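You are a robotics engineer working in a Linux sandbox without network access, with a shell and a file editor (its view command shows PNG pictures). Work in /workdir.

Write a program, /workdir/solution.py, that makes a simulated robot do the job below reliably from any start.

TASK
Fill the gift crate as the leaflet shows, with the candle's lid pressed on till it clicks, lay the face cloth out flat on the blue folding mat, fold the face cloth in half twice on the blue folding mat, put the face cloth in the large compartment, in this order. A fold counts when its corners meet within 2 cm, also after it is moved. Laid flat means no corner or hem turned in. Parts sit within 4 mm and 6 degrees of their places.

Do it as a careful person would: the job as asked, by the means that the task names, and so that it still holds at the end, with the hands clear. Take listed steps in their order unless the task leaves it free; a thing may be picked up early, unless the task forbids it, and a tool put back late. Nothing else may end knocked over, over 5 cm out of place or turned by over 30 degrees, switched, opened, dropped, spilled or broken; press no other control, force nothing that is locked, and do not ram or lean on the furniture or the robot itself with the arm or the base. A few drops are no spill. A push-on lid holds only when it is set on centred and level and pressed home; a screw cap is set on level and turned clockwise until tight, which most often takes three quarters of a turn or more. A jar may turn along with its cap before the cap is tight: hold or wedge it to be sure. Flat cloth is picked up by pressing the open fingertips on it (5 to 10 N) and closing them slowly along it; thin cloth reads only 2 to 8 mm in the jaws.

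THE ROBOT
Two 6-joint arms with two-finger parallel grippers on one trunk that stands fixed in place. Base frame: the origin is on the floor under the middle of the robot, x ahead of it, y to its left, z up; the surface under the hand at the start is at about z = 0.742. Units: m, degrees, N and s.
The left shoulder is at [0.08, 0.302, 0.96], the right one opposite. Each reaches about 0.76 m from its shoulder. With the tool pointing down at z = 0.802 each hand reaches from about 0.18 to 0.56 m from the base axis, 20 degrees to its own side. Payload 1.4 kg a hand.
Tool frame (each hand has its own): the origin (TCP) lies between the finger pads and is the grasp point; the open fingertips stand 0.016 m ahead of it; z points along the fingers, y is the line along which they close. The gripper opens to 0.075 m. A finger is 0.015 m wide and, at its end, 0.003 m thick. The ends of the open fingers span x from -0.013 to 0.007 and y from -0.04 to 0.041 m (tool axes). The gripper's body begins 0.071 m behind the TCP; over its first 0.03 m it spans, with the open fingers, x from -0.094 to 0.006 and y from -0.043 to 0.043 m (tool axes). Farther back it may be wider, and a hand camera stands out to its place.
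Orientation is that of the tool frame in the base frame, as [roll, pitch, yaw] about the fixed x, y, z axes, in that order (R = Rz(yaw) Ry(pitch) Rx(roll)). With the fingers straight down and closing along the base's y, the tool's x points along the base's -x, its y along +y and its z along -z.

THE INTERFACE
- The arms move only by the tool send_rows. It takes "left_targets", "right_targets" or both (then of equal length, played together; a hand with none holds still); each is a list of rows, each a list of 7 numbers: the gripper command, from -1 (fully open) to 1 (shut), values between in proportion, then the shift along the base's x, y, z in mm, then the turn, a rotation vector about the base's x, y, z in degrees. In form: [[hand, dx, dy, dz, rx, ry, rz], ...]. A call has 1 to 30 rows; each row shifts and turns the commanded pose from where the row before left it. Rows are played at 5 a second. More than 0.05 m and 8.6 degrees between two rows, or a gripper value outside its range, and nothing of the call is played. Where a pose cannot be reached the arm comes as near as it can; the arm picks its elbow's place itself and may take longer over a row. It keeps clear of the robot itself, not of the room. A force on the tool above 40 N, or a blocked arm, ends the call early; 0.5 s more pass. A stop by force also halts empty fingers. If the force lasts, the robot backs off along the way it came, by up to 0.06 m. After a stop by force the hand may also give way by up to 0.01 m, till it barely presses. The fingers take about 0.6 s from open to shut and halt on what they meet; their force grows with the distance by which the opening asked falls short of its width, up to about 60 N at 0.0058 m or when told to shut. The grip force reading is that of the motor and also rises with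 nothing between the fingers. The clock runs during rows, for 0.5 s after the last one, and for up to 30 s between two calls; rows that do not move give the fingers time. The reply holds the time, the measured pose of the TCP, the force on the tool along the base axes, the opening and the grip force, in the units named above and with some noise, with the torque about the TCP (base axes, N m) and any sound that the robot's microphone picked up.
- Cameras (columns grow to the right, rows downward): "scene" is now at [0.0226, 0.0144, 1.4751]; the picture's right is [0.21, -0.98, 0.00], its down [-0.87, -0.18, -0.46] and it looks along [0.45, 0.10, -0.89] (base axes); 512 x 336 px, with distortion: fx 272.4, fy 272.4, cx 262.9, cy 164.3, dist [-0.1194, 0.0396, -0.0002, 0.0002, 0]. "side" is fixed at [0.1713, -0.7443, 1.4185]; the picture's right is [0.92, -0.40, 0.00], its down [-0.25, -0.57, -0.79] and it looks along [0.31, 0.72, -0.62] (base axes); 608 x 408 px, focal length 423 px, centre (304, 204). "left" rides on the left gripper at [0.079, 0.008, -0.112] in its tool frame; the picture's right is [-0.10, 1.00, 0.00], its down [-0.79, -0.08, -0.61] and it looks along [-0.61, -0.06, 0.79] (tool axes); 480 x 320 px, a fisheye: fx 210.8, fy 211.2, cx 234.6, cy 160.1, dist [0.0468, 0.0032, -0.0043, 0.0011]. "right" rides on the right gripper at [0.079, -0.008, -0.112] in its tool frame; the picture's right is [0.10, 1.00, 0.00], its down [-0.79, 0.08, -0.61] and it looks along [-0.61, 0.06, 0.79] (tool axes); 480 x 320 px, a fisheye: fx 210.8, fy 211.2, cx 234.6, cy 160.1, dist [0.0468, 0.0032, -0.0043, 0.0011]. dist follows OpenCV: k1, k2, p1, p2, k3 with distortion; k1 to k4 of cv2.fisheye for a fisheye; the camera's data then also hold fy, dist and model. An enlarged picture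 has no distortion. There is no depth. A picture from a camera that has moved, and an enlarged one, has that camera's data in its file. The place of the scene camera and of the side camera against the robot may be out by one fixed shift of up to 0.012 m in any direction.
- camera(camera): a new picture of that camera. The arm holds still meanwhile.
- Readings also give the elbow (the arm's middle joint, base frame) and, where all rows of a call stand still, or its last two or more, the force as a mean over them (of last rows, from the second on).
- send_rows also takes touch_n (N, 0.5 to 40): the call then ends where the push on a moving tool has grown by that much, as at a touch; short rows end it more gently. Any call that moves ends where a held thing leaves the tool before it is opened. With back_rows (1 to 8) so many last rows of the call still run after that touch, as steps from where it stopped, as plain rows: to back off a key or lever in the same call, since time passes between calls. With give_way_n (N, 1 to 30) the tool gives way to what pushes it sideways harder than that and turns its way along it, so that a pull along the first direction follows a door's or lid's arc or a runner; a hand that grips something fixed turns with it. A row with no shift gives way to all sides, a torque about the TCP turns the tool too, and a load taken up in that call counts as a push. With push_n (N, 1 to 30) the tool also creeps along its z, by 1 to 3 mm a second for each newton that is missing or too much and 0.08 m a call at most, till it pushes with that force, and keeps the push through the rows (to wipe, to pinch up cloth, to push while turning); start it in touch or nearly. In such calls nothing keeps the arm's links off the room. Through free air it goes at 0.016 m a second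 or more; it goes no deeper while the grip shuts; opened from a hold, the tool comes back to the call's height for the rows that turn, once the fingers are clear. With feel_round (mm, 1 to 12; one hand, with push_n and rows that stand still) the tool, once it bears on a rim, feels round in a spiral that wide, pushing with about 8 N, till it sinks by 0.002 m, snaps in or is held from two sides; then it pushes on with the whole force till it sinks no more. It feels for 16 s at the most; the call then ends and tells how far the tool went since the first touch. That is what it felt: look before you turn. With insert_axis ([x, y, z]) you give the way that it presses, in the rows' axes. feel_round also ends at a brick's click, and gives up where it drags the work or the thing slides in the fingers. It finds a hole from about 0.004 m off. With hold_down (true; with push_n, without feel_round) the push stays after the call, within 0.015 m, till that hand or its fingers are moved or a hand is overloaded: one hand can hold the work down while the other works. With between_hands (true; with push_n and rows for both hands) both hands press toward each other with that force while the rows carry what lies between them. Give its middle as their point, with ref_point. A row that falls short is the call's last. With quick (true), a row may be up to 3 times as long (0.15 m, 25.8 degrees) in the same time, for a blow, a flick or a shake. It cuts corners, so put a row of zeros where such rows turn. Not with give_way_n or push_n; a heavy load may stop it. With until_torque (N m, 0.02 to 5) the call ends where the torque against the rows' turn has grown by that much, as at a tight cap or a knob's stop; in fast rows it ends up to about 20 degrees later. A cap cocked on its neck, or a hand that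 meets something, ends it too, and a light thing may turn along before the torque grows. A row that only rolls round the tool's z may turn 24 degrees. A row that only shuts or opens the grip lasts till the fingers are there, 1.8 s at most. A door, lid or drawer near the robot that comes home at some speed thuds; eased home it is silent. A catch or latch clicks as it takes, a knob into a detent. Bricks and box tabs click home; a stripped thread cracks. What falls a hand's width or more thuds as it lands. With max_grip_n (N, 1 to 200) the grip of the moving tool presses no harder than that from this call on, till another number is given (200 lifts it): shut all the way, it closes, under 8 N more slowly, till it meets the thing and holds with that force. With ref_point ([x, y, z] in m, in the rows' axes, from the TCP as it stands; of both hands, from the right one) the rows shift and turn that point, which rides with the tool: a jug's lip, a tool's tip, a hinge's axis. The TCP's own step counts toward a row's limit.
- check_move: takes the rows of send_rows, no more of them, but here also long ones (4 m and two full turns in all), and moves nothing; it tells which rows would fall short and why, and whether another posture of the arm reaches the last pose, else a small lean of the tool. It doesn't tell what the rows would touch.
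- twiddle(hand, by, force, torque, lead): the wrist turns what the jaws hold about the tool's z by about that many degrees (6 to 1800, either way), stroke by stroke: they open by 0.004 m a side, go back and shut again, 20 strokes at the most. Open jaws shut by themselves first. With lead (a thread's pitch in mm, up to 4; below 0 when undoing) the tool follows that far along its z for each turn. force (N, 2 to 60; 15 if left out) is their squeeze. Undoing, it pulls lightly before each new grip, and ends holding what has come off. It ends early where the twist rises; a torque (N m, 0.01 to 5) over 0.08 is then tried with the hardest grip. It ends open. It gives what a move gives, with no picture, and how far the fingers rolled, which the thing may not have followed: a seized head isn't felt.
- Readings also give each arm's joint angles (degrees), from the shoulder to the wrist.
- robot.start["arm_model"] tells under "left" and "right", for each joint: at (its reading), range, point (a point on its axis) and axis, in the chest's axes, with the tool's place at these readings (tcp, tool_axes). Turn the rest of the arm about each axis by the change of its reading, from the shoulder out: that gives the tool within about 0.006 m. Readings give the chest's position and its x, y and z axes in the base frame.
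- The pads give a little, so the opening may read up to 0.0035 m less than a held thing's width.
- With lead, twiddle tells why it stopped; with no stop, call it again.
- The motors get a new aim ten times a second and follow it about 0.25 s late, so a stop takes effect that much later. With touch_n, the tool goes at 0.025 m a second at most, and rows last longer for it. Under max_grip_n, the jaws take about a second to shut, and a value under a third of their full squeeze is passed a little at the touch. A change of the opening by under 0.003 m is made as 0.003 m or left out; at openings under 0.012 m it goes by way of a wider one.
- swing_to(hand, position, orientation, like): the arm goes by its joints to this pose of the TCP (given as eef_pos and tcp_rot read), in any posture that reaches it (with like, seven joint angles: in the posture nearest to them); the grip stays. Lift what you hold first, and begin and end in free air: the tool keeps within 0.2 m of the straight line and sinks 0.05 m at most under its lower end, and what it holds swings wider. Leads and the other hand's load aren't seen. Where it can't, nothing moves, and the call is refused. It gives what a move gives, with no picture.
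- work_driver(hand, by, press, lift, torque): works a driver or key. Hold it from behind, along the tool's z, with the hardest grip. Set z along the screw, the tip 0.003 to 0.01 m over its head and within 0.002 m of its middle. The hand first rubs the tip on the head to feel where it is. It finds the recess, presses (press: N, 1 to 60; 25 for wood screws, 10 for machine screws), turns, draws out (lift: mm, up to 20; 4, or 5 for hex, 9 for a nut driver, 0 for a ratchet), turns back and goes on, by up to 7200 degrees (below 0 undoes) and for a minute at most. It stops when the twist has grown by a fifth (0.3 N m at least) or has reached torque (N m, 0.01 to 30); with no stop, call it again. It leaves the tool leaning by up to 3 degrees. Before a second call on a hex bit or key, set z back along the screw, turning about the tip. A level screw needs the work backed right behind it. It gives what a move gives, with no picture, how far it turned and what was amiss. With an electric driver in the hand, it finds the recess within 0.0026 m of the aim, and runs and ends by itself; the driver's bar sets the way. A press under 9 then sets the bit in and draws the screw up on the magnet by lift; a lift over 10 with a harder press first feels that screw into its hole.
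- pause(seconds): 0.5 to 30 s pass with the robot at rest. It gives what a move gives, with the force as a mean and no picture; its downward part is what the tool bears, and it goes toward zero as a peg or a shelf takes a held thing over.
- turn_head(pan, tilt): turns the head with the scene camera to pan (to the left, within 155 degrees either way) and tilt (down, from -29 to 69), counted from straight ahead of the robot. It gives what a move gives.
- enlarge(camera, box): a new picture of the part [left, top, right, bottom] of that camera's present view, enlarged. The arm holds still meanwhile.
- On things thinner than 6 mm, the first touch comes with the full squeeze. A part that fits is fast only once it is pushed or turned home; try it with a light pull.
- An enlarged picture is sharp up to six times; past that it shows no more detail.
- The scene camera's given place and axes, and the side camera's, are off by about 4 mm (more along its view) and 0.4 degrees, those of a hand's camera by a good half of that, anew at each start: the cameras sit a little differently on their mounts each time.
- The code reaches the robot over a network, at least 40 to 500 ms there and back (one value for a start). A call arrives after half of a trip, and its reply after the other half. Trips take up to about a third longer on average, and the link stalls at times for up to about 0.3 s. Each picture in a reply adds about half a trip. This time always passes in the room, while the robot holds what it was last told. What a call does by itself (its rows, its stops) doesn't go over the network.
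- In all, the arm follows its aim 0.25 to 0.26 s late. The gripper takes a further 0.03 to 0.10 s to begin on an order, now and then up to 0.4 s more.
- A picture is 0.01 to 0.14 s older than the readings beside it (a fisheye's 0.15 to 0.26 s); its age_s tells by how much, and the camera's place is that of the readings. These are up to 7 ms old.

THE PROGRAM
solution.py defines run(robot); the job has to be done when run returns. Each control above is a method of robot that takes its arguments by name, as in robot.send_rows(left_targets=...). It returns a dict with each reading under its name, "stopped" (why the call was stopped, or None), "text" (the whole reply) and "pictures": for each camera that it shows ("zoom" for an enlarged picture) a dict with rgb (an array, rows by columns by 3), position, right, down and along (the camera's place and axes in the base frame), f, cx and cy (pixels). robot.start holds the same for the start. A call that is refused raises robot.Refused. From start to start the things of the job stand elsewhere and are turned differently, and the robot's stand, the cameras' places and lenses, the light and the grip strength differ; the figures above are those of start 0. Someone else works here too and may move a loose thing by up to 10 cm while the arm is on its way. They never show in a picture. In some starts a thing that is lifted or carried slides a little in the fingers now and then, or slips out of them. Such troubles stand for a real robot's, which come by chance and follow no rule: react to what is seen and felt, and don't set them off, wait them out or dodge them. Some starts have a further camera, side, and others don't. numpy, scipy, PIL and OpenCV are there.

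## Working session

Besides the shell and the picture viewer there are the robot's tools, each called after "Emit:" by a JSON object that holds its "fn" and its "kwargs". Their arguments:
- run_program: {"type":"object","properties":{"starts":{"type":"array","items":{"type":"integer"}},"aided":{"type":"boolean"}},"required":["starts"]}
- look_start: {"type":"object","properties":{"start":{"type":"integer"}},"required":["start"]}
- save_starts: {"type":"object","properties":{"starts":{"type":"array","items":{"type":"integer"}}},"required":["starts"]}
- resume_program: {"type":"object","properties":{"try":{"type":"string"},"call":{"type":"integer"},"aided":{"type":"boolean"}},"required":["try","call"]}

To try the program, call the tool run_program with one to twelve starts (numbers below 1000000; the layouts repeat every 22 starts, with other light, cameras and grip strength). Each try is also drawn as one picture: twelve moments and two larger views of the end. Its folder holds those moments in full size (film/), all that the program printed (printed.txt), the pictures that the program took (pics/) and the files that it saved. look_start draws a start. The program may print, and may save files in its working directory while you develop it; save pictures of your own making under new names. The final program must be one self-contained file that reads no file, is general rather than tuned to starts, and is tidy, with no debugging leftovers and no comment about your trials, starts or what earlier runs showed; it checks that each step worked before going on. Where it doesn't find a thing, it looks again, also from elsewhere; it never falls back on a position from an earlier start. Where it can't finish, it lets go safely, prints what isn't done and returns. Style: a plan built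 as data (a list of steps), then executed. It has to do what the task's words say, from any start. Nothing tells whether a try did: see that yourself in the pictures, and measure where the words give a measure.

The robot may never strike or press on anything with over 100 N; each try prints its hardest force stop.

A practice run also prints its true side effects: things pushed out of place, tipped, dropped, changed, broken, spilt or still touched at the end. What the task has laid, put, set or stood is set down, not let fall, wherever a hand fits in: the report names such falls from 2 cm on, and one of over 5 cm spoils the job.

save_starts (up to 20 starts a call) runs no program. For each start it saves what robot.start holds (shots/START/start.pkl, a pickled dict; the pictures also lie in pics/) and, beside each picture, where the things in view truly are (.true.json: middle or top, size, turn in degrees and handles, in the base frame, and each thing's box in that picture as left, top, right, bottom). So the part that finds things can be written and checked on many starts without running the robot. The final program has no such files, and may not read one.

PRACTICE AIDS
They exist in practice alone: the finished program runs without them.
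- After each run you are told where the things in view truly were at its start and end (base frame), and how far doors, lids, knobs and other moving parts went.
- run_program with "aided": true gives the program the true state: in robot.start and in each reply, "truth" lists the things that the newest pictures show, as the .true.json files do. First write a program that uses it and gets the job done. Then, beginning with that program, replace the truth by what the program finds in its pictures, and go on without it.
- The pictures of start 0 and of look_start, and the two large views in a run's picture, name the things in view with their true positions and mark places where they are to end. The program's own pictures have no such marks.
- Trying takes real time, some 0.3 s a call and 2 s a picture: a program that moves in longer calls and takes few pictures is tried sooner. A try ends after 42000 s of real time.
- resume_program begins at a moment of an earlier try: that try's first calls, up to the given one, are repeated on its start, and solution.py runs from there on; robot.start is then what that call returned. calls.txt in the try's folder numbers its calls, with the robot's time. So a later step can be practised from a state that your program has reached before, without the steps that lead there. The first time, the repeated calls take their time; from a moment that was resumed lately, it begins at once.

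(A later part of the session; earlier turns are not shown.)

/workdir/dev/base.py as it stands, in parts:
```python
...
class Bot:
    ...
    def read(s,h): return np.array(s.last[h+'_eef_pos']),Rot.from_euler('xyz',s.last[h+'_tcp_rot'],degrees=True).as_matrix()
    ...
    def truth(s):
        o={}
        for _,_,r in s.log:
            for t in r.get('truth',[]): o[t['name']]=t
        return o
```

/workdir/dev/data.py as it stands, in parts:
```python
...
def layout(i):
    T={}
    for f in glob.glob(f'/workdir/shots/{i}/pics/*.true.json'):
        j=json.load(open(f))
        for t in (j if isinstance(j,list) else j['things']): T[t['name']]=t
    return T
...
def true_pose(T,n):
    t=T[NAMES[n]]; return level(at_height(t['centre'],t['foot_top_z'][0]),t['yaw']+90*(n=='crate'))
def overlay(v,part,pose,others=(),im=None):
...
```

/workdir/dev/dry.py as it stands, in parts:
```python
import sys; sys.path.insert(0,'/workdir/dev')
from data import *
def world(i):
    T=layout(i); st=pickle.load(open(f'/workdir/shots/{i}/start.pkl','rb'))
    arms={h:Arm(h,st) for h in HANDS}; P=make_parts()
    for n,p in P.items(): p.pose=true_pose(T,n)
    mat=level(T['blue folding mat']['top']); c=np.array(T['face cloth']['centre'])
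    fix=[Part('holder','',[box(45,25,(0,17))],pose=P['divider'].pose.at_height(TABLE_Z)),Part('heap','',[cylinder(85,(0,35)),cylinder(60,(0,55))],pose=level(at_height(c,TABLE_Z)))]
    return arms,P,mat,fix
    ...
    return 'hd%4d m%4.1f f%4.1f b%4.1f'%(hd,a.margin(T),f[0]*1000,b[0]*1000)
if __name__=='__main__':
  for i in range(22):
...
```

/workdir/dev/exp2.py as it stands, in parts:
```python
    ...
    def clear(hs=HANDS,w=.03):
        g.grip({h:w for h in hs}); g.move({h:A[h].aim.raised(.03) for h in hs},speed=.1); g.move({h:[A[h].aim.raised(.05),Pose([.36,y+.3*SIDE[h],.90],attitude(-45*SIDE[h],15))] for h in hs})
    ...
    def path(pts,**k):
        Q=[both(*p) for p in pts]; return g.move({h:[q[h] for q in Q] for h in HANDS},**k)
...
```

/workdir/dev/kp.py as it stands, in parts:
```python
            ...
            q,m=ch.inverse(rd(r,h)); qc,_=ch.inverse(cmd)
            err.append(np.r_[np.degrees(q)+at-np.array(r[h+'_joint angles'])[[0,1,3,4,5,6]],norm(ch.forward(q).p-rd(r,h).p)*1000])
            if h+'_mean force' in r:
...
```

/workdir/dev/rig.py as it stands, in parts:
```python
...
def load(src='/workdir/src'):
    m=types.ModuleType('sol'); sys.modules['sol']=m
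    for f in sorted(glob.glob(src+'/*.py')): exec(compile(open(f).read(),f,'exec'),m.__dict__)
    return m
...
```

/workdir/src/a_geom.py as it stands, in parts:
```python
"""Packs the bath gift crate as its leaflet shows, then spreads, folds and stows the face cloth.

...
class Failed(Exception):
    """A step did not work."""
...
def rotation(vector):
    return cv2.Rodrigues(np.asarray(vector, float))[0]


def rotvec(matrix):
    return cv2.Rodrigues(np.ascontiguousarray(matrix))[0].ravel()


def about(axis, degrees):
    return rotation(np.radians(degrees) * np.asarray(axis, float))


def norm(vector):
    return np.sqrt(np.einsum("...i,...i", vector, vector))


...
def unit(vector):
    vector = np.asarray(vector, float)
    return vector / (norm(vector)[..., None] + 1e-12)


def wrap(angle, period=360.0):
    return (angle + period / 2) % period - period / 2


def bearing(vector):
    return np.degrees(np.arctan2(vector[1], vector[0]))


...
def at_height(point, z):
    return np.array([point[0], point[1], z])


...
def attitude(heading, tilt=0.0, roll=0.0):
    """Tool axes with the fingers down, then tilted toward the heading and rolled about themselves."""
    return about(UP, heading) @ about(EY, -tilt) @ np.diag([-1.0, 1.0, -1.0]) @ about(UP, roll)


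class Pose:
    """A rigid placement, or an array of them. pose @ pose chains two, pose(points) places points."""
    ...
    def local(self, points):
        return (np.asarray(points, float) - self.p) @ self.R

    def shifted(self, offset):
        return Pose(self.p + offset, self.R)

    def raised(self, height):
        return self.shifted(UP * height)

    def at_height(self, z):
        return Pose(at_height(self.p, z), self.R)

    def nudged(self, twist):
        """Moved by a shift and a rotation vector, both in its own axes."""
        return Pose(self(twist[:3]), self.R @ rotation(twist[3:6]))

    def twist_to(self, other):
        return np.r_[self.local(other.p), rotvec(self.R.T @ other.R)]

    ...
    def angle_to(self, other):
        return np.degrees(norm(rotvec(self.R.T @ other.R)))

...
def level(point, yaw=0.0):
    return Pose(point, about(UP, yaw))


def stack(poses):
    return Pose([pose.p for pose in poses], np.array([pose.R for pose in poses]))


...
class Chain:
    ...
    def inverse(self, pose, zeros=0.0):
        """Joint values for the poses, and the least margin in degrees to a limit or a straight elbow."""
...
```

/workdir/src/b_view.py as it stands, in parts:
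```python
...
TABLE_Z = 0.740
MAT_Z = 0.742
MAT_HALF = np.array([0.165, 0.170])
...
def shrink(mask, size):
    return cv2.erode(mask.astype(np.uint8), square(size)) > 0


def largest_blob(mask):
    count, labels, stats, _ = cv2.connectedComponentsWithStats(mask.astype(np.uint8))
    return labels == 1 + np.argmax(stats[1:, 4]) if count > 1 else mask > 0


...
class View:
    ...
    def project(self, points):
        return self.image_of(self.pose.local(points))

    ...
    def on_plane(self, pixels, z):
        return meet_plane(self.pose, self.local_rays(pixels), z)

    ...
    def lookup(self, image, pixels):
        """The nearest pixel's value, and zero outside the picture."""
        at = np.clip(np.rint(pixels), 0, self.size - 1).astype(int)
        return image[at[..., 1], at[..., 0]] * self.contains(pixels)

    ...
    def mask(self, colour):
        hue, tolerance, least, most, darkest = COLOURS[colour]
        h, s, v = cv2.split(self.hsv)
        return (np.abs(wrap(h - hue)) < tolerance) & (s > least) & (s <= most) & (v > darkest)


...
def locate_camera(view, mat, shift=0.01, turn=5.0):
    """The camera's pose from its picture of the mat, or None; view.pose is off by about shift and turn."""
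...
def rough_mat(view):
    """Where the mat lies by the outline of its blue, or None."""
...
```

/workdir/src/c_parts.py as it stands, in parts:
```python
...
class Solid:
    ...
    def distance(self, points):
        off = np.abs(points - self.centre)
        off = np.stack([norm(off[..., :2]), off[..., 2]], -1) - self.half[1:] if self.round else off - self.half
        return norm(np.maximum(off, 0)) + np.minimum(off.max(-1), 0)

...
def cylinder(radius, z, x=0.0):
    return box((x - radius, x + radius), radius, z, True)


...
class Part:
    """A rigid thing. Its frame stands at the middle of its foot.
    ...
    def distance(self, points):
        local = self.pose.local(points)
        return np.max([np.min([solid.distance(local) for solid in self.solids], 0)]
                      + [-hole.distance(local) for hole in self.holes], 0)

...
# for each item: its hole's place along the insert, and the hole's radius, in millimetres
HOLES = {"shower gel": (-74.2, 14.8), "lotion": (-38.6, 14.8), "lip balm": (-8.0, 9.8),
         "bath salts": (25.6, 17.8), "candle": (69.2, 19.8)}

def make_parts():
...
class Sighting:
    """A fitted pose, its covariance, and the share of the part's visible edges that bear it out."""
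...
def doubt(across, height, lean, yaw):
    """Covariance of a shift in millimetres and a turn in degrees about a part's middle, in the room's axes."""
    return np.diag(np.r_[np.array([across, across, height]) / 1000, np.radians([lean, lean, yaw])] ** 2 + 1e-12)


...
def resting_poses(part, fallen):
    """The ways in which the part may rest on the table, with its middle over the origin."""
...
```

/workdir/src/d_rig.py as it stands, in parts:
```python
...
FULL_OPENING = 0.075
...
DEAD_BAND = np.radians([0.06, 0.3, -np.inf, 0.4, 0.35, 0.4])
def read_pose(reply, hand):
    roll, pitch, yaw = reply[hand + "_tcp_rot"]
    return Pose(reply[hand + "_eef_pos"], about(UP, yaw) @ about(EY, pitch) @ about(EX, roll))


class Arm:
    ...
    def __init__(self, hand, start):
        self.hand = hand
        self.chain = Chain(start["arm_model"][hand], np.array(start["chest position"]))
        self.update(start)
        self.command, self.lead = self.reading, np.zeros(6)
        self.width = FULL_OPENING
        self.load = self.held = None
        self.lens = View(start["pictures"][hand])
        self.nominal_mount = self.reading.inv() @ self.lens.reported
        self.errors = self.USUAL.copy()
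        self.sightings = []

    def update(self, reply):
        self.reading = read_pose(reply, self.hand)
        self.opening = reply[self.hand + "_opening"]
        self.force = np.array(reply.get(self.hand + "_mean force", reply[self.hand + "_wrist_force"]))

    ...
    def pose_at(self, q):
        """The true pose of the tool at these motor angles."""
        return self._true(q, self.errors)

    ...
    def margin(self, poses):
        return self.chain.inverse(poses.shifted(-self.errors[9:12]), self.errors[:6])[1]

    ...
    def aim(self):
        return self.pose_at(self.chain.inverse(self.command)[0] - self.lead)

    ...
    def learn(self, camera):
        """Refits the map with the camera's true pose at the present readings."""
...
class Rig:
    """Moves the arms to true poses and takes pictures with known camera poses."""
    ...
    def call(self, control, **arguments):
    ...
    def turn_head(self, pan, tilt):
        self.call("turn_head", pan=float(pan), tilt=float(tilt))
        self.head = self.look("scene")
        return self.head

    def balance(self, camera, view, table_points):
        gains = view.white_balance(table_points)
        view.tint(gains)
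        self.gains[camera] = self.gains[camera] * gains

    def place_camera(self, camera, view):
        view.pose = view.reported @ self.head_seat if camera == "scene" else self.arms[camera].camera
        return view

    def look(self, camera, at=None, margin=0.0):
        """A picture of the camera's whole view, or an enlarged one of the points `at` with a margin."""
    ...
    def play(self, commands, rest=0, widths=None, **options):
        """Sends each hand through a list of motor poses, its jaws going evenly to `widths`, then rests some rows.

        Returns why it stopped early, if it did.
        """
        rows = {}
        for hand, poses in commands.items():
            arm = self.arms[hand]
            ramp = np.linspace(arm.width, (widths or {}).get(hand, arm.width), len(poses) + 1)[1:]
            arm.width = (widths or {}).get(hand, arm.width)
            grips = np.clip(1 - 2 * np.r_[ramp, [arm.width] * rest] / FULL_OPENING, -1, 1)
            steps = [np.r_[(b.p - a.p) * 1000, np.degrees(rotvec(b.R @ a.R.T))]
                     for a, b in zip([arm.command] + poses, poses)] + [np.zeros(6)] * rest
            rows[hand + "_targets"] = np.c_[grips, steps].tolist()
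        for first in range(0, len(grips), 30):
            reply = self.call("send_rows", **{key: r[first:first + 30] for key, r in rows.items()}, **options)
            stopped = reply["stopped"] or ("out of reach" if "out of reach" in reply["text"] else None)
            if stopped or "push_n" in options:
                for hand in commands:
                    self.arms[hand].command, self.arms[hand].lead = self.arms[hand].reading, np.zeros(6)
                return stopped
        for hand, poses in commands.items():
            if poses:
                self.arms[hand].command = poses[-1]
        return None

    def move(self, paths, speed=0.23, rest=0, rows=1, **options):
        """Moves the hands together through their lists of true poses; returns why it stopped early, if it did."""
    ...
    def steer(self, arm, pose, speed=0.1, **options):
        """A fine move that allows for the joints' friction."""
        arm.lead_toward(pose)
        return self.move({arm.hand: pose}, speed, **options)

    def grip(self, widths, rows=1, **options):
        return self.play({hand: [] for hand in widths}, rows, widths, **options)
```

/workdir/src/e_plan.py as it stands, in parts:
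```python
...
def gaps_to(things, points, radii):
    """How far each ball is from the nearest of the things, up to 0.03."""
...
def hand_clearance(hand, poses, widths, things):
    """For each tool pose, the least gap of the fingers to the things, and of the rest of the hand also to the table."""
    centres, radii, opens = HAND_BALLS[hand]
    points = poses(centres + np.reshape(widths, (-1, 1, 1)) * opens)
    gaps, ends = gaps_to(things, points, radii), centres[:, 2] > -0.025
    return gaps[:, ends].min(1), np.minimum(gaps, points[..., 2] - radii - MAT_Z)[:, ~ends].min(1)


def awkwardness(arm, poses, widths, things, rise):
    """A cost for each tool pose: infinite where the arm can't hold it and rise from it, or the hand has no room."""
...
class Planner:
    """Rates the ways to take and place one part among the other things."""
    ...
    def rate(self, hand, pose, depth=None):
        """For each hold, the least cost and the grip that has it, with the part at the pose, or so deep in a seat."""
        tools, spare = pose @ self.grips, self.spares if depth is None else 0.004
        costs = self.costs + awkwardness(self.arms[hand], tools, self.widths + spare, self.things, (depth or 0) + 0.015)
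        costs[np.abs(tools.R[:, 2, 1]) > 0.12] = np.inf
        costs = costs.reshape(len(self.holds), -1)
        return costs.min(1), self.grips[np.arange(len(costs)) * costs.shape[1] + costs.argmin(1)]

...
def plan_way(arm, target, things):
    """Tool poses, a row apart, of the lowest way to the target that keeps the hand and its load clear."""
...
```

```bash
cd /workdir; cat >> src/b_view.py <<'E'


# ---------------------------------------------------------------- the table from above

CELL = 0.002
CHART = np.stack(np.meshgrid(np.arange(0.1, 1.0, CELL), np.arange(-0.7, 0.7, CELL), 0, indexing="ij"), -1)[:, :, 0]


def chart_of(view, mask, z):
    """The mask as it lies on the level z, seen from above."""
    return view.lookup(mask, view.project(CHART + z * UP))


def leaflet_foot(view, mat):
    """The middle of the lower edge of the leaflet that stands behind the mat, with x pointing away; or None."""
    offset = CHART - mat.p
    behind = (offset[..., 0] > MAT_HALF[0]) & (offset[..., 0] < 0.44) & (np.abs(offset[..., 1]) < 0.4)
    paper = chart_of(view, view.mask("white") & ~view.mask("table"), TABLE_Z) & behind
    points = CHART[largest_blob(shrink(paper, 3))]
    if len(points) < 2000:
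        return None
    hull = cv2.approxPolyDP(cv2.convexHull(points[:, :2].astype(np.float32)), 0.006, True)[:, 0]
    first, last = max(zip(hull, np.roll(hull, 1, 0)), key=lambda ends: ends[1][1] - ends[0][1])
    return level(at_height((first + last) / 2, TABLE_Z), bearing(last - first) - 90)
E
cat > src/f_bench.py <<'E'


# ---------------------------------------------------------------- the workplace

PARKED = {hand: Pose((0.26, 0.50 * SIDE[hand], 0.95), attitude(0, 10)) for hand in HANDS}
HEAD_TILT = 54
SURE, LIKELY = 0.68, 0.5

# hand poses for calibration: offset from the mat's middle (y toward the hand's side), inward heading, tilt
CALIBRATION = (((-0.02, 0.16, 0.14), 40, 10), ((0.06, 0.16, 0.12), 0, 25), ((0.11, 0.16, 0.12), 35, 35),
               ((0.0, 0.15, 0.12), 95, 15), ((-0.07, 0.15, 0.12), 40, 25))


class Bench:
    """Knows what stands where on the table, and takes the hands about among it."""

    def __init__(self, robot):
        self.rig = Rig(robot)
        self.arms = self.rig.arms
        self.parts = make_parts()
        self.fixtures = {"holder": Part("holder", "", [box(45, 25, (0, 17))]),
                         "leaflet": Part("leaflet", "white", [box(3, 205, (0, 290))]),
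                         "heap": Part("heap", "cloth", [cylinder(90, (0, 35)), cylinder(60, (0, 55))])}
        self.mat = None

    def things(self, *but):
        return [thing for thing in (*self.parts.values(), *self.fixtures.values())
                if thing.pose is not None and thing not in but]

    def find_mat(self):
        """Finds the mat and fixes the head camera's seat by its grid. Returns points of bare table."""
        rig = self.rig
        rig.move(PARKED)
        table = CHART[100:350:10, 80:620:10].reshape(-1, 3) + TABLE_Z * UP
        for pan in (0, 15, -15):
            whole = rig.turn_head(pan, HEAD_TILT)
            rig.balance("scene", whole, table)
            rough = rough_mat(whole)
            if rough is None:
                continue
            view = rig.look("scene", rough([(x, y, 0) for x in (-0.18, 0.18) for y in (-0.19, 0.19)]))
            camera = locate_camera(view, rough, 0.015, 1.5)
            if camera is not None:
                seen = view.reported @ camera.inv() @ rough
                self.mat = level(view.on_plane(view.project(seen.p), MAT_Z), seen.yaw)
                rig.head_seat = view.reported.inv() @ self.mat @ rough.inv() @ camera
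                self.note_fixtures(rig.place_camera("scene", whole))
                return table[whole.lookup(shrink(whole.mask("table"), 5), whole.project(table))]
        raise Failed("the folding mat is not to be seen")

    def note_fixtures(self, view):
        foot = leaflet_foot(view, self.mat)
        self.fixtures["leaflet"].pose = foot and foot @ Pose(R=about(EY, 15))
        cloth = CHART[largest_blob(shrink(chart_of(view, view.mask("cloth"), TABLE_Z + 0.02), 5))]
        self.fixtures["heap"].pose = level(at_height(cloth.mean(0), TABLE_Z)) if len(cloth) else None

    def calibrate(self):
        """Ties the head camera and both arms to the mat's grid."""
        table = self.find_mat()
        for index, (offset, heading, tilt) in enumerate(CALIBRATION * 2):
            poses = {}
            for hand, arm in self.arms.items():
                pose = Pose(self.mat(np.multiply(offset, (1, SIDE[hand], 1 + index // 5 * 0.3))),
                            attitude(-heading * SIDE[hand], tilt))
                nearer = stack([pose.shifted(-0.01 * step * EX) for step in range(20)])
                poses[hand] = nearer[np.argmax(arm.margin(nearer) > 5)]
            self.rig.move(poses, rest=2)
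            for hand, arm in self.arms.items():
                view = self.rig.look(hand)
                if index == 0:
                    self.rig.balance(hand, view, table)
                camera = locate_camera(view, self.mat)
                if camera is not None:
                    arm.learn(camera)
            if index >= 4 and all(len(arm.sightings) >= 4 for arm in self.arms.values()):
                return
        raise Failed("the hand cameras can't make out the mat's grid")

    def travel(self, targets, widths=None, rest=0):
        """Takes the hands over everything to their targets; a hand with no target is parked."""
        paths = {}
        for hand, arm in self.arms.items():
            target = targets.get(hand, PARKED[hand])
            arm.lead = np.zeros(6)
            if hand in targets or norm(target.p - arm.aim.p) > 0.01:
                paths[hand] = plan_way(arm, target, self.things(arm.load))
        stopped = paths and self.rig.move(paths, widths=widths, rest=rest)
        if stopped:
            raise Failed(f"a hand was stopped on its way: {stopped}")

    def settle(self, part, pose):
        """Notes the part's pose; what is seated in the crate goes along with the crate."""
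        for other in self.parts.values():
            if part.name == "crate" and other.seated:
                other.pose = pose @ part.pose.inv() @ other.pose
        part.pose = pose

    def confirm(self, part, pose, leeway=None):
        """Whether a close look from the head shows the part near the pose; if so, notes where it is."""
        view = self.rig.look("scene", pose(part.hull), 0.035)
        leeway = doubt(5, 1, 0, 0 if part.round and pose.lean < 45 else 4) if leeway is None else leeway
        sighting = track(view, part, pose, leeway, self.things())
        if sighting.quality > LIKELY:
            self.settle(part, sighting.pose)
        return sighting.quality > LIKELY

    def tiles(self):
        return [self.rig.look("scene", self.mat([(0.12, y + 0.2, 0), (0.12, y - 0.2, 0), (0.36, y, 0.03), (-0.15, y, 0)]))
                for y in (0.38, 0, -0.38)]

    def outlooks(self):
        """Sets of pictures of the table: from the head, from the head turned to each side, and from the hands."""
        self.travel({})
        yield self.tiles()
        for hand, side in SIDE.items():
            self.travel({hand: Pose((0.36, 0.05 * side, 0.95), attitude(0, 20))})
            self.rig.turn_head(35 * side, HEAD_TILT)
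            views = [self.rig.look("scene", (x, 0.58 * side, TABLE_Z), 0.16) for x in (0.35, 0.65)]
            self.rig.turn_head(0, HEAD_TILT)
            yield views
        for heading in (-25, 25):
            self.travel({hand: Pose((0.5, 0.3 * side, 0.93), attitude(heading * side, 10)) for hand, side in SIDE.items()})
            views = [self.rig.look(hand) for hand in HANDS]
            self.travel({})
            yield views

    def find(self, part):
        """Looks for the part where it was, then all over the table, standing or fallen."""
        self.travel({})
        if part.pose is not None and self.confirm(part, part.pose):
            return
        for views in self.outlooks():
            for fallen in (False, True):
                sightings = [spot(view, part, self.things(), fallen) for view in views]
                for sighting in sorted(filter(None, sightings), key=lambda sighting: -sighting.quality):
                    if sighting.quality > LIKELY and self.confirm(part, sighting.pose):
                        return
        raise Failed(f"the {part.name} is not to be seen")

    def survey(self):
        """Brings the poses of the crate and the loose parts up to date, as far as they show from the head."""
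        self.travel({})
        views = self.tiles()
        for part in self.parts.values():
            if part.seated:
                continue
            best = max(filter(None, (spot(view, part, self.things()) for view in views)),
                       key=lambda sighting: sighting.quality, default=None)
            if best and best.quality > SURE:
                self.settle(part, best.pose)
            elif part.pose is None:
                self.find(part)
            if part.name == "divider":
                self.fixtures["holder"].pose = part.pose.at_height(TABLE_Z)
E
cat > src/g_crate.py <<'E'


# ---------------------------------------------------------------- filling the crate

@dataclass
class Fit:
    """Where a part belongs in its host's frame, how deep it goes in, and the slant in degrees with which it enters."""
    host: str
    place: Pose
    depth: float
    slant: float


FITS = {"divider": Fit("crate", level((0.066, 0, 0.005), 90), 0.041, 2.5),
        "insert": Fit("crate", level((0.102, 0, 0.005), -90), 0.041, 2.5),
        "lid": Fit("candle", Pose((0, 0, 0.033)), 0.011, 0),
        **{name: Fit("insert", Pose((x / 1000, 0, 0.006)), 0.020, 8) for name, (x, _) in HOLES.items()}}

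GRIP_FORCE = 30
LID_FORCE = 28


class Packer:
    """Puts the parts in their places. The right hand seats them; what it can't take as it lies goes by way of the mat."""

    def __init__(self, bench):
        self.bench, self.rig, self.parts = bench, bench.rig, bench.parts

    def pack(self, name):
        part, trouble = self.parts[name], None
        for _ in range(9):
            try:
                if trouble:
                    self.bench.find(self.parts["crate"])
                    self.bench.find(part)
                trouble = None
                if not self.is_home(part):
                    self.advance(part)
                if self.is_home(part):
                    part.seated = True
                    return
            except Failed as failure:
                trouble = failure
                print(f"{name}: {trouble}")
                self.free_hands()
        raise trouble or Failed(f"the {name} does not sit in its place")

    def goal(self, part):
        fit = FITS[part.name]
        return self.parts[fit.host].pose @ fit.place

    def is_home(self, part):
        off = self.goal(part).inv() @ part.pose
        turn = 0 if part.round else abs(wrap(off.yaw, 180 if part.name == "divider" else 360))
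        return norm(off(part.middle) - part.middle) < 0.0045 and abs(off.p[2]) < 0.003 and max(off.lean, turn) < 6

    def stages(self, part):
        """Poses on a free spot of the mat that both hands reach well."""
        mat, things = self.bench.mat, self.bench.things(part)
        spots = mat([(x, y, 0) for x in np.arange(-0.11, 0.1, 0.02) for y in np.arange(-0.1, 0.1, 0.02)])
        room = np.min([thing.distance(spots + 0.01 * UP) for thing in things], 0)
        spot = spots[np.argmin(norm(spots[:, :2] - (0.37, 0)) - 3 * np.minimum(room, 0.11))]
        poses = [level(spot, yaw) for yaw in ([0] if part.round else range(0, 360, 60))]
        if part.round and part.pose.lean > 45:
            poses += [pose.shifted(spot - TABLE_Z * UP) for pose in resting_poses(part, True)[::4]]
        return poses

    def advance(self, part):
        """Takes the part one stretch toward its place, or first slides what is out of reach nearer."""
        bench, fit, crate = self.bench, FITS[part.name], self.parts["crate"]
        planner = Planner(part, bench.arms, bench.things(part))
        if part.name == "divider":
            unhindered = Planner(part, bench.arms, [])
            if self.slide(crate, lambda pose: unhindered.rate("right", pose @ fit.place, fit.depth)[0].min()):
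                return
        if self.slide(part, planner.cost_to_take):
            return
        carry = planner.carry(self.goal(part), fit.depth, self.stages(part))
        if carry is None:
            raise Failed(f"there is no way to take the {part.name} as it lies")
        self.pick(part, carry)
        if carry.final:
            self.seat(carry.arm, self.parts[fit.host].pose.inv() @ carry.place)
        else:
            self.set_down(carry.arm, carry.place)

    def approach(self, arm, part, grip, width):
        """Brings the hand over the grip and finds the part anew with the hand's own camera."""
        tool = part.pose @ grip
        centres, radii, _ = HAND_BALLS[arm.hand]
        rise = part.pose(part.hull)[:, 2].max() + 0.015 - (tool(centres)[:, 2] - radii).min()
        self.bench.travel({arm.hand: tool.raised(max(rise, 0.035))}, {arm.hand: width}, rest=1)
        view = self.rig.look(arm.hand, part.pose(part.hull) if part.round else None, 0.02)
        upright = part.round and part.pose.lean < 45
        sighting = track(view, part, part.pose, doubt(4, 2, 0.3, 0 if upright else 2), self.bench.things())
        if sighting.quality < LIKELY:
            raise Failed(f"the {part.name} is no longer where it was")
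        self.bench.settle(part, sighting.pose)
        self.rig.steer(arm, (part.pose @ grip).raised(0.02))
        if self.rig.steer(arm, part.pose @ grip) or norm(arm.pose.p - (part.pose @ grip).p) > 0.007:
            raise Failed(f"the hand did not get to the {part.name}")

    def slide(self, part, cost_at):
        """Draws the part over the table with shut fingertips, if that brings it into easier reach."""
        plan = plan_slide(part, self.bench.arms, self.bench.things(part), cost_at)
        if plan is None:
            return False
        arm, tool, shift, end = plan
        self.approach(arm, part, part.pose.inv() @ tool, 0.0)
        drawn = arm.aim.shifted(shift + 0.006 * unit(shift))
        self.rig.steer(arm, drawn, 0.07)
        self.rig.move({arm.hand: drawn.shifted(0.035 * UP - 0.004 * unit(shift))}, 0.12)
        self.bench.settle(part, end)
        self.bench.find(part)
        return True

    def pick(self, part, carry):
        arm, hold = carry.arm, carry.hold
        self.approach(arm, part, carry.grip, hold.width + hold.spare)
        self.rig.grip({arm.hand: 0.0}, max_grip_n=GRIP_FORCE)
        if not max(hold.width - 0.008, 0.0015) < arm.opening < hold.width + 0.004:
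            raise Failed(f"the jaws did not close on the {part.name}")
        # the jaws centre the part and turn it square to themselves
        slack = (part.pose @ carry.grip).twist_to(arm.pose) * (1, 0, 1, 0, 1, 0)
        arm.load, arm.held = part, carry.grip.nudged(slack).inv()
        self.rig.steer(arm, arm.pose.raised(0.016))

    def measure_load(self, arm, view, leeway):
        """Finds how the load truly lies in the jaws. It can slide along the pads and turn about their normal."""
        part, axes = arm.load, arm.pose.R
        guess = arm.pose @ arm.held
        swing = np.r_[np.cross(axes[:, 1], guess(part.middle) - arm.pose.p), axes[:, 1]] * np.radians(1.5)
        freedoms = np.array([np.r_[axes[:, 0], 0, 0, 0] / 1000, np.r_[axes[:, 2], 0, 0, 0] / 1000, swing])
        for size in (leeway, 4 * leeway):
            uncertainty = size ** 2 * freedoms.T @ freedoms + doubt(0.8, 0.8, 0.5, 0 if part.round else 0.7)
            sighting = track(view, part, guess, uncertainty, self.bench.things())
            if sighting.quality > LIKELY:
                part.pose, arm.held = sighting.pose, arm.pose.inv() @ sighting.pose
                return
        if arm.opening < 0.0015:
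            raise Failed(f"the {part.name} has slipped out of the jaws")

    def look_at_load(self, arm, below):
        hull = (arm.pose @ arm.held)(arm.load.hull)
        return self.rig.look(arm.hand, np.r_[hull, below] if arm.load.round else None, 0.012)

    def set_down(self, arm, place):
        self.bench.travel({arm.hand: place.raised(0.025) @ arm.held.inv()}, rest=1)
        self.measure_load(arm, self.look_at_load(arm, place.p[None]), 1.5)
        self.rig.steer(arm, place.raised(0.006) @ arm.held.inv())
        self.rig.steer(arm, place.raised(-0.001) @ arm.held.inv(), 0.03)
        self.let_go(arm)

    def let_go(self, arm):
        """Opens the jaws as far as there is room, and rises clear of what they held."""
        part, tool = arm.load, arm.pose
        part.pose, arm.load = tool @ arm.held, None
        widths = np.minimum(arm.opening + np.array([0.016, 0.012, 0.009, 0.006]), FULL_OPENING)
        things = self.bench.things() if part.holes else self.bench.things(part)
        room = hand_clearance(arm.hand, stack([tool] * len(widths)), widths, things)[0]
        self.rig.grip({arm.hand: widths[np.argmax(np.minimum(room, 0.001))]})
        self.rig.steer(arm, tool.raised(part.pose(part.hull)[:, 2].max() + 0.02 - tool(TIP)[2]), 0.15, rest=1)

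    def free_hands(self):
        """After a mishap: sets down what is still held, and lifts both hands clear."""
        for arm in self.bench.arms.values():
            if arm.load and arm.opening < 0.0015:
                arm.load.pose, arm.load = None, None
            if not arm.load and arm.width == 0:
                self.rig.grip({arm.hand: min(arm.opening + 0.012, FULL_OPENING)})
            if arm.pose.p[2] < 0.88:
                self.rig.move({arm.hand: arm.aim.raised(0.88 - arm.pose.p[2])}, 0.12)
            self.rig.take_bearings(arm)
        for arm in self.bench.arms.values():
            if arm.load:
                places = stack([level(self.stages(arm.load)[0].p, yaw) for yaw in range(0, 360, 10)])
                costs = awkwardness(arm, places @ arm.held.inv(), arm.opening + 0.016, self.bench.things(arm.load), 0.02)
                self.set_down(arm, places[costs.argmin()])

    def measure_host(self, view, host, leeway):
        sighting = track(view, host, host.pose, doubt(leeway, leeway / 2, 0.3, 0 if host.round else leeway / 3),
                         self.bench.things())
        if sighting.quality < 0.4:
            raise Failed(f"the {host.name} is no longer where it was")
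        crate = self.parts["crate"]
        self.bench.settle(crate, sighting.pose @ host.pose.inv() @ crate.pose)

    def seat(self, arm, place):
        """Brings the load over its place in the host's frame, lines it up by eye, and lowers it home."""
        part, fit = arm.load, FITS[arm.load.name]
        host = self.parts[fit.host]

        def tool(height):
            return (host.pose @ place).raised(height) @ arm.held.inv()

        def surroundings():
            return (host.pose @ place).p + fit.depth * UP + [(x, y, 0) for x in (-0.02, 0.02) for y in (-0.045, 0.045)]

        tallest = max(other.pose(other.hull)[:, 2].max() for other in self.parts.values() if other.seated or other is host)
        self.bench.travel({arm.hand: tool(tallest + 0.015 - (host.pose @ place).p[2])}, rest=1)
        for leeway, height in ((4, 0.009), (1.5, 0.004)):
            view = self.look_at_load(arm, surroundings())
            self.measure_load(arm, view, leeway / 2)
            self.measure_host(view, host, leeway)
            if awkwardness(arm, stack([tool(0.004)]), arm.opening, self.bench.things(part), fit.depth)[0] == np.inf:
                raise Failed(f"the {part.name} has shifted too far in the jaws")
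            self.rig.steer(arm, tool(fit.depth + height), rest=1)
        if fit.slant:
            self.slant_in(arm, (host.pose @ place).raised(fit.depth), fit.slant)
        if part.name == "lid":
            self.rig.steer(arm, tool(fit.depth - 0.002), 0.03)
            self.feel_in(arm, LID_FORCE)
        else:
            self.rig.steer(arm, tool(fit.depth - 0.009), 0.03, rest=1)
            if arm.pose.p[2] > tool(fit.depth - 0.005).p[2]:
                self.rig.steer(arm, tool(fit.depth + 0.001), 0.05)
                self.feel_in(arm, 10)
            else:
                self.rig.steer(arm, tool(-0.0015), 0.05)
        if arm.pose.p[2] > tool(fit.depth / 2).p[2]:
            raise Failed(f"the {part.name} did not go in")
        self.let_go(arm)
        self.rig.take_bearings(arm)
        view = self.rig.look(arm.hand, np.r_[part.pose(part.hull), surroundings()] if part.round else None, 0.012)
        self.measure_host(view, host, 2)
        sighting = track(view, part, host.pose @ place, doubt(1.5, 3, 2, 0 if part.round else 1), self.bench.things())
        if sighting.quality < 0.4:
            raise Failed(f"the {part.name} is not seen in its place")
        part.pose = sighting.pose

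    def slant_in(self, arm, mouth, slant):
        """Dips one side of the load into the mouth, slides it against that side, and levels it."""
        part = arm.load
        low = unit(at_height(arm.pose.R[:, 0], 0)) if part.round else mouth.R[:, 0]
        edge = mouth.p + low * part.half[0]
        turn = about(np.cross(UP, low), slant)
        slanted = Pose(edge + turn @ (mouth.p - edge), turn @ mouth.R)
        dip = part.half[0] * np.sin(np.radians(slant)) * UP
        for pose in (slanted.shifted(0.002 * UP - 0.0025 * low), slanted.shifted(-dip - 0.0025 * low),
                     slanted.shifted(-dip + 0.0015 * low), mouth.shifted(-dip + 0.0012 * low)):
            self.rig.steer(arm, pose @ arm.held.inv(), 0.04)

    def feel_in(self, arm, force):
        """Lets the hand feel round for the opening under its load and push the load in."""
        self.rig.play({arm.hand: []}, 5, push_n=force, feel_round=4, insert_axis=[0, 0, -1])
        self.rig.move({arm.hand: arm.aim.raised(max(arm.force[2] - 4, 0) / 2000)}, 0.05)
E
python3 - <<'E'
p='/workdir/src/d_rig.py'; s=open(p).read()
s=s.replace('''        self.command, self.lead = self.reading, np.zeros(6)
        self.width''','''        self.command, self.lead, self.adrift = self.reading, np.zeros(6), False
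        self.width''')
s=s.replace('''                    self.arms[hand].command, self.arms[hand].lead = self.arms[hand].reading, np.zeros(6)
''','''                    arm = self.arms[hand]
                    arm.command, arm.lead, arm.adrift = arm.reading, np.zeros(6), True
''')
s=s.replace('''    def grip(self''','''    def take_bearings(self, arm):
        """In free air, fixes a standing command that a stop or a push has left unknown."""
        if arm.adrift:
            hand, before = arm.hand, self.reply
            self.call("swing_to", hand=hand, position=before[hand + "_eef_pos"], orientation=before[hand + "_tcp_rot"],
                      like=before[hand + "_joint angles"])
            arm.command, arm.lead, arm.adrift = read_pose(before, hand), np.zeros(6), False

    def grip(self''')
open(p,'w').write(s)
E
cat > dev/trace.py <<'E'
"""dev logging by monkeypatching"""
from rig import *
NAMES={'crate':'gift crate','divider':'crate divider','insert':'cork insert','shower gel':'shower gel bottle','lotion':'lotion bottle','lip balm':'lip balm stick','bath salts':'bath salts jar','candle':'travel candle','lid':'candle lid'}
def instrument(S,rec,ctx):
    log=rec.log; S.print=lambda *a:log('PRINT',*a); tf=open('tracks.pkl','wb')
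    mm=lambda v:(np.asarray(v)*1000).round(1)
    def verr(part,pose):
        t=rec.truth.get(NAMES[part.name]); b=ctx.get('bench')
        if t is None or b is None: return ''
        off=np.array(rec.truth['blue folding mat']['top']); p=b.mat.local(pose(part.middle))+off
        y='' if part.round else ' yaw %.1f'%S.wrap(pose.yaw-b.mat.yaw-t['yaw']-90*(part.name=='crate'),180)
        return 'err %s%s lean %.1f/%s'%(mm(p-t['centre']),y,pose.lean,t['tilt'])
    tr=S.track
    def track(view,part,guess,unc,others=()):
        s=tr(view,part,guess,unc,others)
        if not ctx.get('quiet'):
            log('   track',part.name,'q %.2f'%s.quality,'moved',mm(s.pose(part.middle)-guess(part.middle)),'%.1f°'%guess.angle_to(s.pose),verr(part,s.pose))
            pickle.dump(dict(n=getattr(view,'n',None),cam=getattr(view,'cam',None),gains=getattr(view,'g',1),view=(view.pose.p,view.pose.R),part=part.name,guess=(guess.p,guess.R),unc=unc,pose=(s.pose.p,s.pose.R),q=s.quality,others={o.name:(o.pose.p,o.pose.R) for o in others if o.pose is not None}),tf); tf.flush()
        return s
    S.track=track
    sp=S.spot
    def spot(view,part,others,fallen=False):
        ctx['quiet']=1; s=sp(view,part,others,fallen); ctx['quiet']=0
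        if s and s.quality>.4: log('   spot',part.name,fallen,'q %.2f'%s.quality,verr(part,s.pose))
        return s
    S.spot=spot
    def wrapm(cls,name,pre=None,post=None):
        f=getattr(cls,name)
        def g(self,*a,**k):
            if pre: pre(self,*a,**k)
            r=f(self,*a,**k)
            if post: post(r,self,*a,**k)
            return r
        setattr(cls,name,g)
    def tag(v,self,camera,*a,**k): v.n=rec.n; v.cam=camera; v.g=self.gains[camera]
    wrapm(S.Rig,'look',post=tag)
    def st(r,self,arm,pose,*a,**k):
        log('   steer',arm.hand[0],'z %.4f off'%pose.p[2],mm(arm.pose.p-pose.p),np.degrees(S.rotvec(arm.pose.R@pose.R.T)).round(1),'F',arm.force.round(),'o',arm.opening)
    wrapm(S.Rig,'steer',post=st)
    wrapm(S.Rig,'grip',post=lambda r,self,w,*a,**k:log('   grip',{h:(round(float(x),4),self.arms[h].opening,self.reply.get(h+'_grasp_force')) for h,x in w.items()}))
    def lag(r,self,t,*a,**k):
        for h in t: a=self.arms[h]; log('   travel',h[0],t[h].p.round(3),'m %.1f'%a.margin(t[h]),'lag',np.degrees(a.chain.inverse(a.command)[0]-a.chain.inverse(a.reading)[0]).round(2),'o',a.opening)
    wrapm(S.Bench,'travel',post=lag)
    def att(T): return 'hd %.0f tilt %.0f'%(S.bearing(np.cross(T.R[:,1],S.UP)),np.degrees(np.arctan2(-T.R[2,0],-T.R[2,2])))
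    wrapm(S.Packer,'pick',pre=lambda self,part,c:log(' PICK',part.name,c.arm.hand,att(part.pose@c.grip),'->',att(c.place@c.grip),'tip',mm(c.hold.tool(S.TIP)),'w',c.hold.width,'final',c.final))
    for n in('seat','set_down','free_hands','let_go','slant_in'): wrapm(S.Packer,n,pre=lambda *a,n=n,**k:log(' '+n.upper()))
    wrapm(S.Packer,'feel_in',pre=lambda self,arm,*a:log(' FEEL',arm.pose.p),post=lambda r,self,arm,*a:log('   felt',arm.pose.p,arm.force))
    wrapm(S.Bench,'find',pre=lambda self,p:log(' FIND',p.name))
    wrapm(S.Packer,'pack',pre=lambda self,n:log('PACK',n),post=lambda r,self,n:log('HOME',n,mm((self.goal(self.parts[n]).inv()@self.parts[n].pose).p),{k:v for k,v in rec.truth.get(NAMES[n],{}).items() if k not in('name','size','box')}))
    ps=S.plan_slide
    def plan_slide(part,*a):
        r=ps(part,*a)
        if r: log(' SLIDE',part.name,r[0].hand,mm(part.pose.local(r[1](S.TIP))),r[1].R[:,2].round(2),mm(r[2]),'to',r[3].p.round(3),round(r[3].yaw))
        return r
    S.plan_slide=plan_slide
    return wrapm
E
mv dev/trace.py dev/instr.py
cat > dev/mock.py <<'E'
"""kinematic dry run with perfect perception"""
import sys; sys.path.insert(0,'/workdir/dev')
from instr import *
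import json
from scipy.spatial.transform import Rotation as Rot
def layout(i):
    T={}
    for f in glob.glob(f'/workdir/shots/{i}/pics/*.true.json'):
        for t in json.load(open(f))['things']: T[t['name']]=t
    return T
class Mock:
    Refused=RuntimeError
    def __init__(s,S,i,verbose):
        s.S=S; s.start=pickle.load(open(f'/workdir/shots/{i}/start.pkl','rb')); s.n=0; s.clock=0; s.truth={}; s.v=verbose; s.i=i
        s.P={h:S.read_pose(s.start,h) for h in S.HANDS}; s.o={h:.075 for h in S.HANDS}; s.stop={h:0 for h in S.HANDS}; s.worst=1
    def log(s,*a):
        t=' '.join(str(x) for x in a)
        if s.v or any(k in t for k in('SLIDE','PRINT','HIT')): print(s.i,'[%d %.0f]'%(s.n,s.clock),t)
    def reply(s):
        r=dict(stopped=None,text='sound: click',pictures={})
        for h,P in s.P.items(): r.update({h+'_eef_pos':P.p,h+'_tcp_rot':Rot.from_matrix(P.R).as_euler('xyz',True),h+'_opening':s.o[h],h+'_wrist_force':[0,0,0],h+'_joint angles':0})
        return r
    def send_rows(s,**k):
        S=s.S; s.n+=1
        for h in S.HANDS:
            for r in k.get(h+'_targets',[]):
                assert S.norm(np.array(r[1:4]))<=50 and S.norm(np.array(r[4:]))<=8.6,r
                s.P[h]=S.Pose(s.P[h].p+np.array(r[1:4])/1000,S.rotation(np.radians(r[4:]))@s.P[h].R); s.o[h]=max((1-r[0])*.0375,s.stop[h])
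                a=s.b.arms[h]; T=a.pose_at(a.chain.inverse(s.P[h])[0])
                for t in s.b.things(a.load):
                    f,b=S.hand_clearance(h,S.stack([T]),s.o[h],[t]); l=S.gaps_to([t],(T@a.held)(a.load.hull),0).min() if a.load and t.name not in('holder','candle') else 1
                    if min(f[0],b[0],l)<-.0025: s.log('HIT',h,t.name,f,b,l)
        s.clock+=.5+.2*max(len(k.get(h+'_targets',[])) for h in S.HANDS)
        if 'feel_round' in k: s.P['right']=s.P['right'].raised(-.008)
        return s.reply()
    def swing_to(s,**k): return s.reply()
def dry(i,verbose=False,shift=0):
    S=load(); T=layout(i); m=Mock(S,i,verbose); b=m.b=S.Bench(m); os.chdir('/tmp')
    for a in b.arms.values(): a.errors[9]=shift/1000; a.errors[3]=np.radians(shift/4.4)
    S.DEAD_BAND[:]=-np.inf
    S.track=lambda v,p,g,u,o=():S.Sighting(g,u,1.)
    S.Rig.look=lambda *a,**k:types.SimpleNamespace()
    w=instrument(S,m,{}); b.mat=S.level(T['blue folding mat']['top'])
    w(S.Packer,'pick',pre=lambda self,p,c:m.stop.__setitem__(c.arm.hand,c.hold.width))
    w(S.Packer,'let_go',post=lambda r,self,a:m.stop.__setitem__(a.hand,0))
    for n,p in b.parts.items(): t=T[NAMES[n]]; p.pose=S.level(S.at_height(t['centre'],t['foot_top_z'][0]),t['yaw']+90*(n=='crate'))
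    b.fixtures['holder'].pose=b.parts['divider'].pose.at_height(.74); b.fixtures['heap'].pose=S.level(S.at_height(T['face cloth']['centre'],.74))
    b.fixtures['leaflet'].pose=S.level(b.mat([.29,0,0]))@S.Pose(R=S.about(S.EY,15))
    b.rig.move(S.PARKED); k=S.Packer(b); t=time.process_time()
    try:
        for n in('divider','insert','lip balm','lotion','shower gel','candle','bath salts','lid'): k.pack(n)
    except S.Failed as e: print('FAILED',e)
    print(i,'clock %.0f cpu %.1f'%(m.clock,time.process_time()-t))
if __name__=='__main__':
    if len(sys.argv)>2: dry(int(sys.argv[2]),True,float(sys.argv[1]))
    else:
        for i in range(22): dry(i,False,float(sys.argv[1]))
E
python3 dev/mock.py 0 2>&1 | cut -c1-170 | head -120
```

```text
Traceback (most recent call last):
  File "/workdir/dev/mock.py", line 57, in <module>
    for i in range(22): dry(i,False,float(sys.argv[1]))
                        ~~~^^^^^^^^^^^^^^^^^^^^^^^^^^^^
  File "/workdir/dev/mock.py", line 51, in dry
    for n in('divider','insert','lip balm','lotion','shower gel','candle','bath salts','lid'): k.pack(n)
                                                                                               ~~~~~~^^^
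  File "/workdir/dev/instr.py", line 31, in g
    r=f(self,*a,**k)
  File "/workdir/src/g_crate.py", line 38, in pack
    self.advance(part)
    ~~~~~~~~~~~~^^^^^^
  File "/workdir/src/g_crate.py", line 81, in advance
    self.pick(part, carry)
    ~~~~~~~~~^^^^^^^^^^^^^
  File "/workdir/dev/instr.py", line 31, in g
    r=f(self,*a,**k)
  File "/workdir/dev/instr.py", line 31, in g
    r=f(self,*a,**k)
  File "/workdir/src/g_crate.py", line 119, in pick
    self.approach(arm, part, carry.grip, hold.width + hold.spare)
    ~~~~~~~~~~~~~^^^^^^^^^^^^^^^^^^^^^^^^^^^^^^^^^^^^^^^^^^^^^^^^
  File "/workdir/src/g_crate.py", line 95, in approach
    sighting = track(view, part, part.pose, doubt(4, 2, 0.3, 0 if upright else 2), self.bench.things())
  File "/workdir/dev/instr.py", line 18, in track
    pickle.dump(dict(n=getattr(view,'n',None),cam=getattr(view,'cam',None),gains=getattr(view,'g',1),view=(view.pose.p,view.pose.R),part=part.name,guess=(guess.p,guess.R)
                                                                                                           ^^^^^^^^^
AttributeError: 'types.SimpleNamespace' object has no attribute 'pose'
```

```bash
cd /workdir; sed -i 's/types.SimpleNamespace()/types.SimpleNamespace(pose=S.Pose())/' dev/mock.py
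timeout 500 python3 dev/mock.py 0 2>&1 | cut -c1-170 | head -120
```

```text
0 [13 16] HIT right crate [0.03] [0.03] -0.002798357528098261
0 clock 201 cpu 8.7
1 [13 15] HIT right crate [0.03] [0.03] -0.002798484991497735
1 clock 246 cpu 9.3
2 [13 15] HIT right crate [0.03] [0.03] -0.002798429821030013
2 [17 20]  SLIDE insert right [-35.1   2.9  20. ] [ 0.7   0.09 -0.71] [-18.5 -23.6   0. ] to [ 0.749 -0.252  0.74 ] -15
2 [21 26] HIT right insert [-0.0033] [0.0143] 1
2 [21 26] HIT right insert [-0.0063] [0.0214] 1
2 clock 260 cpu 11.0
3 [13 14] HIT right crate [0.03] [0.03] -0.002797557252810584
3 clock 226 cpu 9.1
4 [13 15] HIT right crate [0.03] [0.03] -0.0027975572151206773
4 clock 249 cpu 9.7
5 [13 15] HIT right crate [0.03] [0.03] -0.0027978816394934325
5 clock 200 cpu 7.9
6 [13 16] HIT right crate [0.03] [0.03] -0.0027981908582663806
6 clock 248 cpu 9.6
7 [13 16] HIT right crate [0.03] [0.03] -0.0027991486280577182
7 [17 20]  SLIDE insert right [30.6  4.1 20. ] [ 0.8  -0.19 -0.57] [-52.6 -73.    0. ] to [ 0.683 -0.507  0.74 ] -88
7 [21 27] HIT right insert [-0.0067] [0.0136] 1
7 clock 258 cpu 10.2
8 [13 16] HIT right crate [0.03] [0.03] -0.0027985037938693114
8 clock 244 cpu 10.3
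9 [13 15] HIT right crate [0.03] [0.03] -0.0027991049285656933
9 clock 233 cpu 8.9
10 [13 15] HIT right crate [0.03] [0.03] -0.0027993713065227466
10 [17 19]  SLIDE insert right [-42.1   5.4  20. ] [ 0.82 -0.01 -0.57] [-30.    0.4   0. ] to [ 0.736 -0.346  0.74 ] -109
10 [21 24] HIT right insert [-0.0045] [0.0025] 1
10 [21 24] HIT right insert [-0.0065] [0.0028] 1
10 [21 24] HIT right insert [-0.0059] [0.0066] 1
10 clock 225 cpu 8.8
11 [13 16] HIT right crate [0.03] [0.03] -0.002797281440089311
11 clock 228 cpu 9.9
12 [13 15] HIT right crate [0.03] [0.03] -0.0027988488354373786
12 clock 241 cpu 9.4
13 [1 2]  SLIDE crate right [-125.9    0.9   30. ] [ 0.  0. -1.] [-30.5 -19.1   0. ] to [ 0.499 -0.387  0.74 ] 6
13 [5 6] HIT right crate [-0.0046] [0.02] 1
13 [5 6] HIT right crate [-0.0041] [0.0199] 1
13 [19 22] HIT right crate [0.03] [0.03] -0.002798717398763098
13 [23 27]  SLIDE insert right [66.   1.7 20. ] [ 0.62 -0.17 -0.77] [-104.3  -59.4    0. ] to [ 0.677 -0.511  0.74 ] -155
13 [27 31] HIT right insert [-0.0037] [0.018] 1
13 [27 31] HIT right insert [-0.0049] [0.0259] 1
13 [185 238]  SLIDE lid right [ 5.8  2.8 11. ] [ 0.78  0.26 -0.57] [-42.6 -14.4   0. ] to [ 0.676 -0.091  0.74 ] -7
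13 [188 242] HIT right lid [-0.0048] [0.0149] 1
13 [189 243] HIT right lid [-0.0048] [0.0202] 1
13 clock 267 cpu 10.6
14 [13 15] HIT right crate [0.03] [0.03] -0.002799016848235053
14 clock 229 cpu 8.4
15 [13 14] HIT right crate [0.03] [0.03] -0.0027985633396588327
15 [64 75] HIT left leaflet [0.0166] [0.03] -0.0025728974520065765
15 clock 230 cpu 8.9
16 [13 16] HIT right crate [0.03] [0.03] -0.0027982066672811723
16 [17 20]  SLIDE insert right [-40.7  -6.1  20. ] [ 0.78 -0.26 -0.57] [-58.8 -68.1   0. ] to [ 0.677 -0.551  0.74 ] 66
16 [21 27] HIT right insert [-0.0034] [0.0108] 1
16 [21 27] HIT right insert [-0.0074] [0.0172] 1
16 [21 27] HIT right insert [-0.0067] [0.0236] 1
16 clock 240 cpu 9.1
17 [13 15] HIT right crate [0.03] [0.03] -0.0027975548908490133
17 clock 225 cpu 8.8
18 [13 15] HIT right crate [0.03] [0.03] -0.0027982508837999798
18 clock 230 cpu 9.2
19 [13 14] HIT right crate [0.03] [0.03] -0.0027989616322275923
19 [163 207]  SLIDE lid left [-3.9 -5.1 11. ] [ 0.82 -0.08 -0.57] [-67.2   6.3   0. ] to [0.716 0.238 0.74 ] 122
19 [166 212] HIT left lid [-0.004] [0.0142] 1
19 [167 213] HIT left lid [-0.004] [0.0175] 1
19 clock 251 cpu 9.3
20 [13 16] HIT right crate [0.03] [0.03] -0.002797556833491782
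20 clock 232 cpu 9.4
21 [13 14] HIT right crate [0.03] [0.03] -0.0027994117936245844
21 [17 19]  SLIDE insert right [27.7  5.1 20. ] [ 0.75 -0.13 -0.64] [-34.5  49.1   0. ] to [ 0.727 -0.347  0.74 ] -92
21 [21 27] HIT right insert [-0.0046] [0.007] 1
21 [21 27] HIT right insert [-0.006] [0.0071] 1
21 [21 27] HIT right insert [-0.006] [0.008] 1
21 [21 27] HIT right insert [-0.0082] [0.0103] 1
21 [21 27] HIT right insert [-0.0069] [0.0135] 1
21 clock 230 cpu 9.1
```

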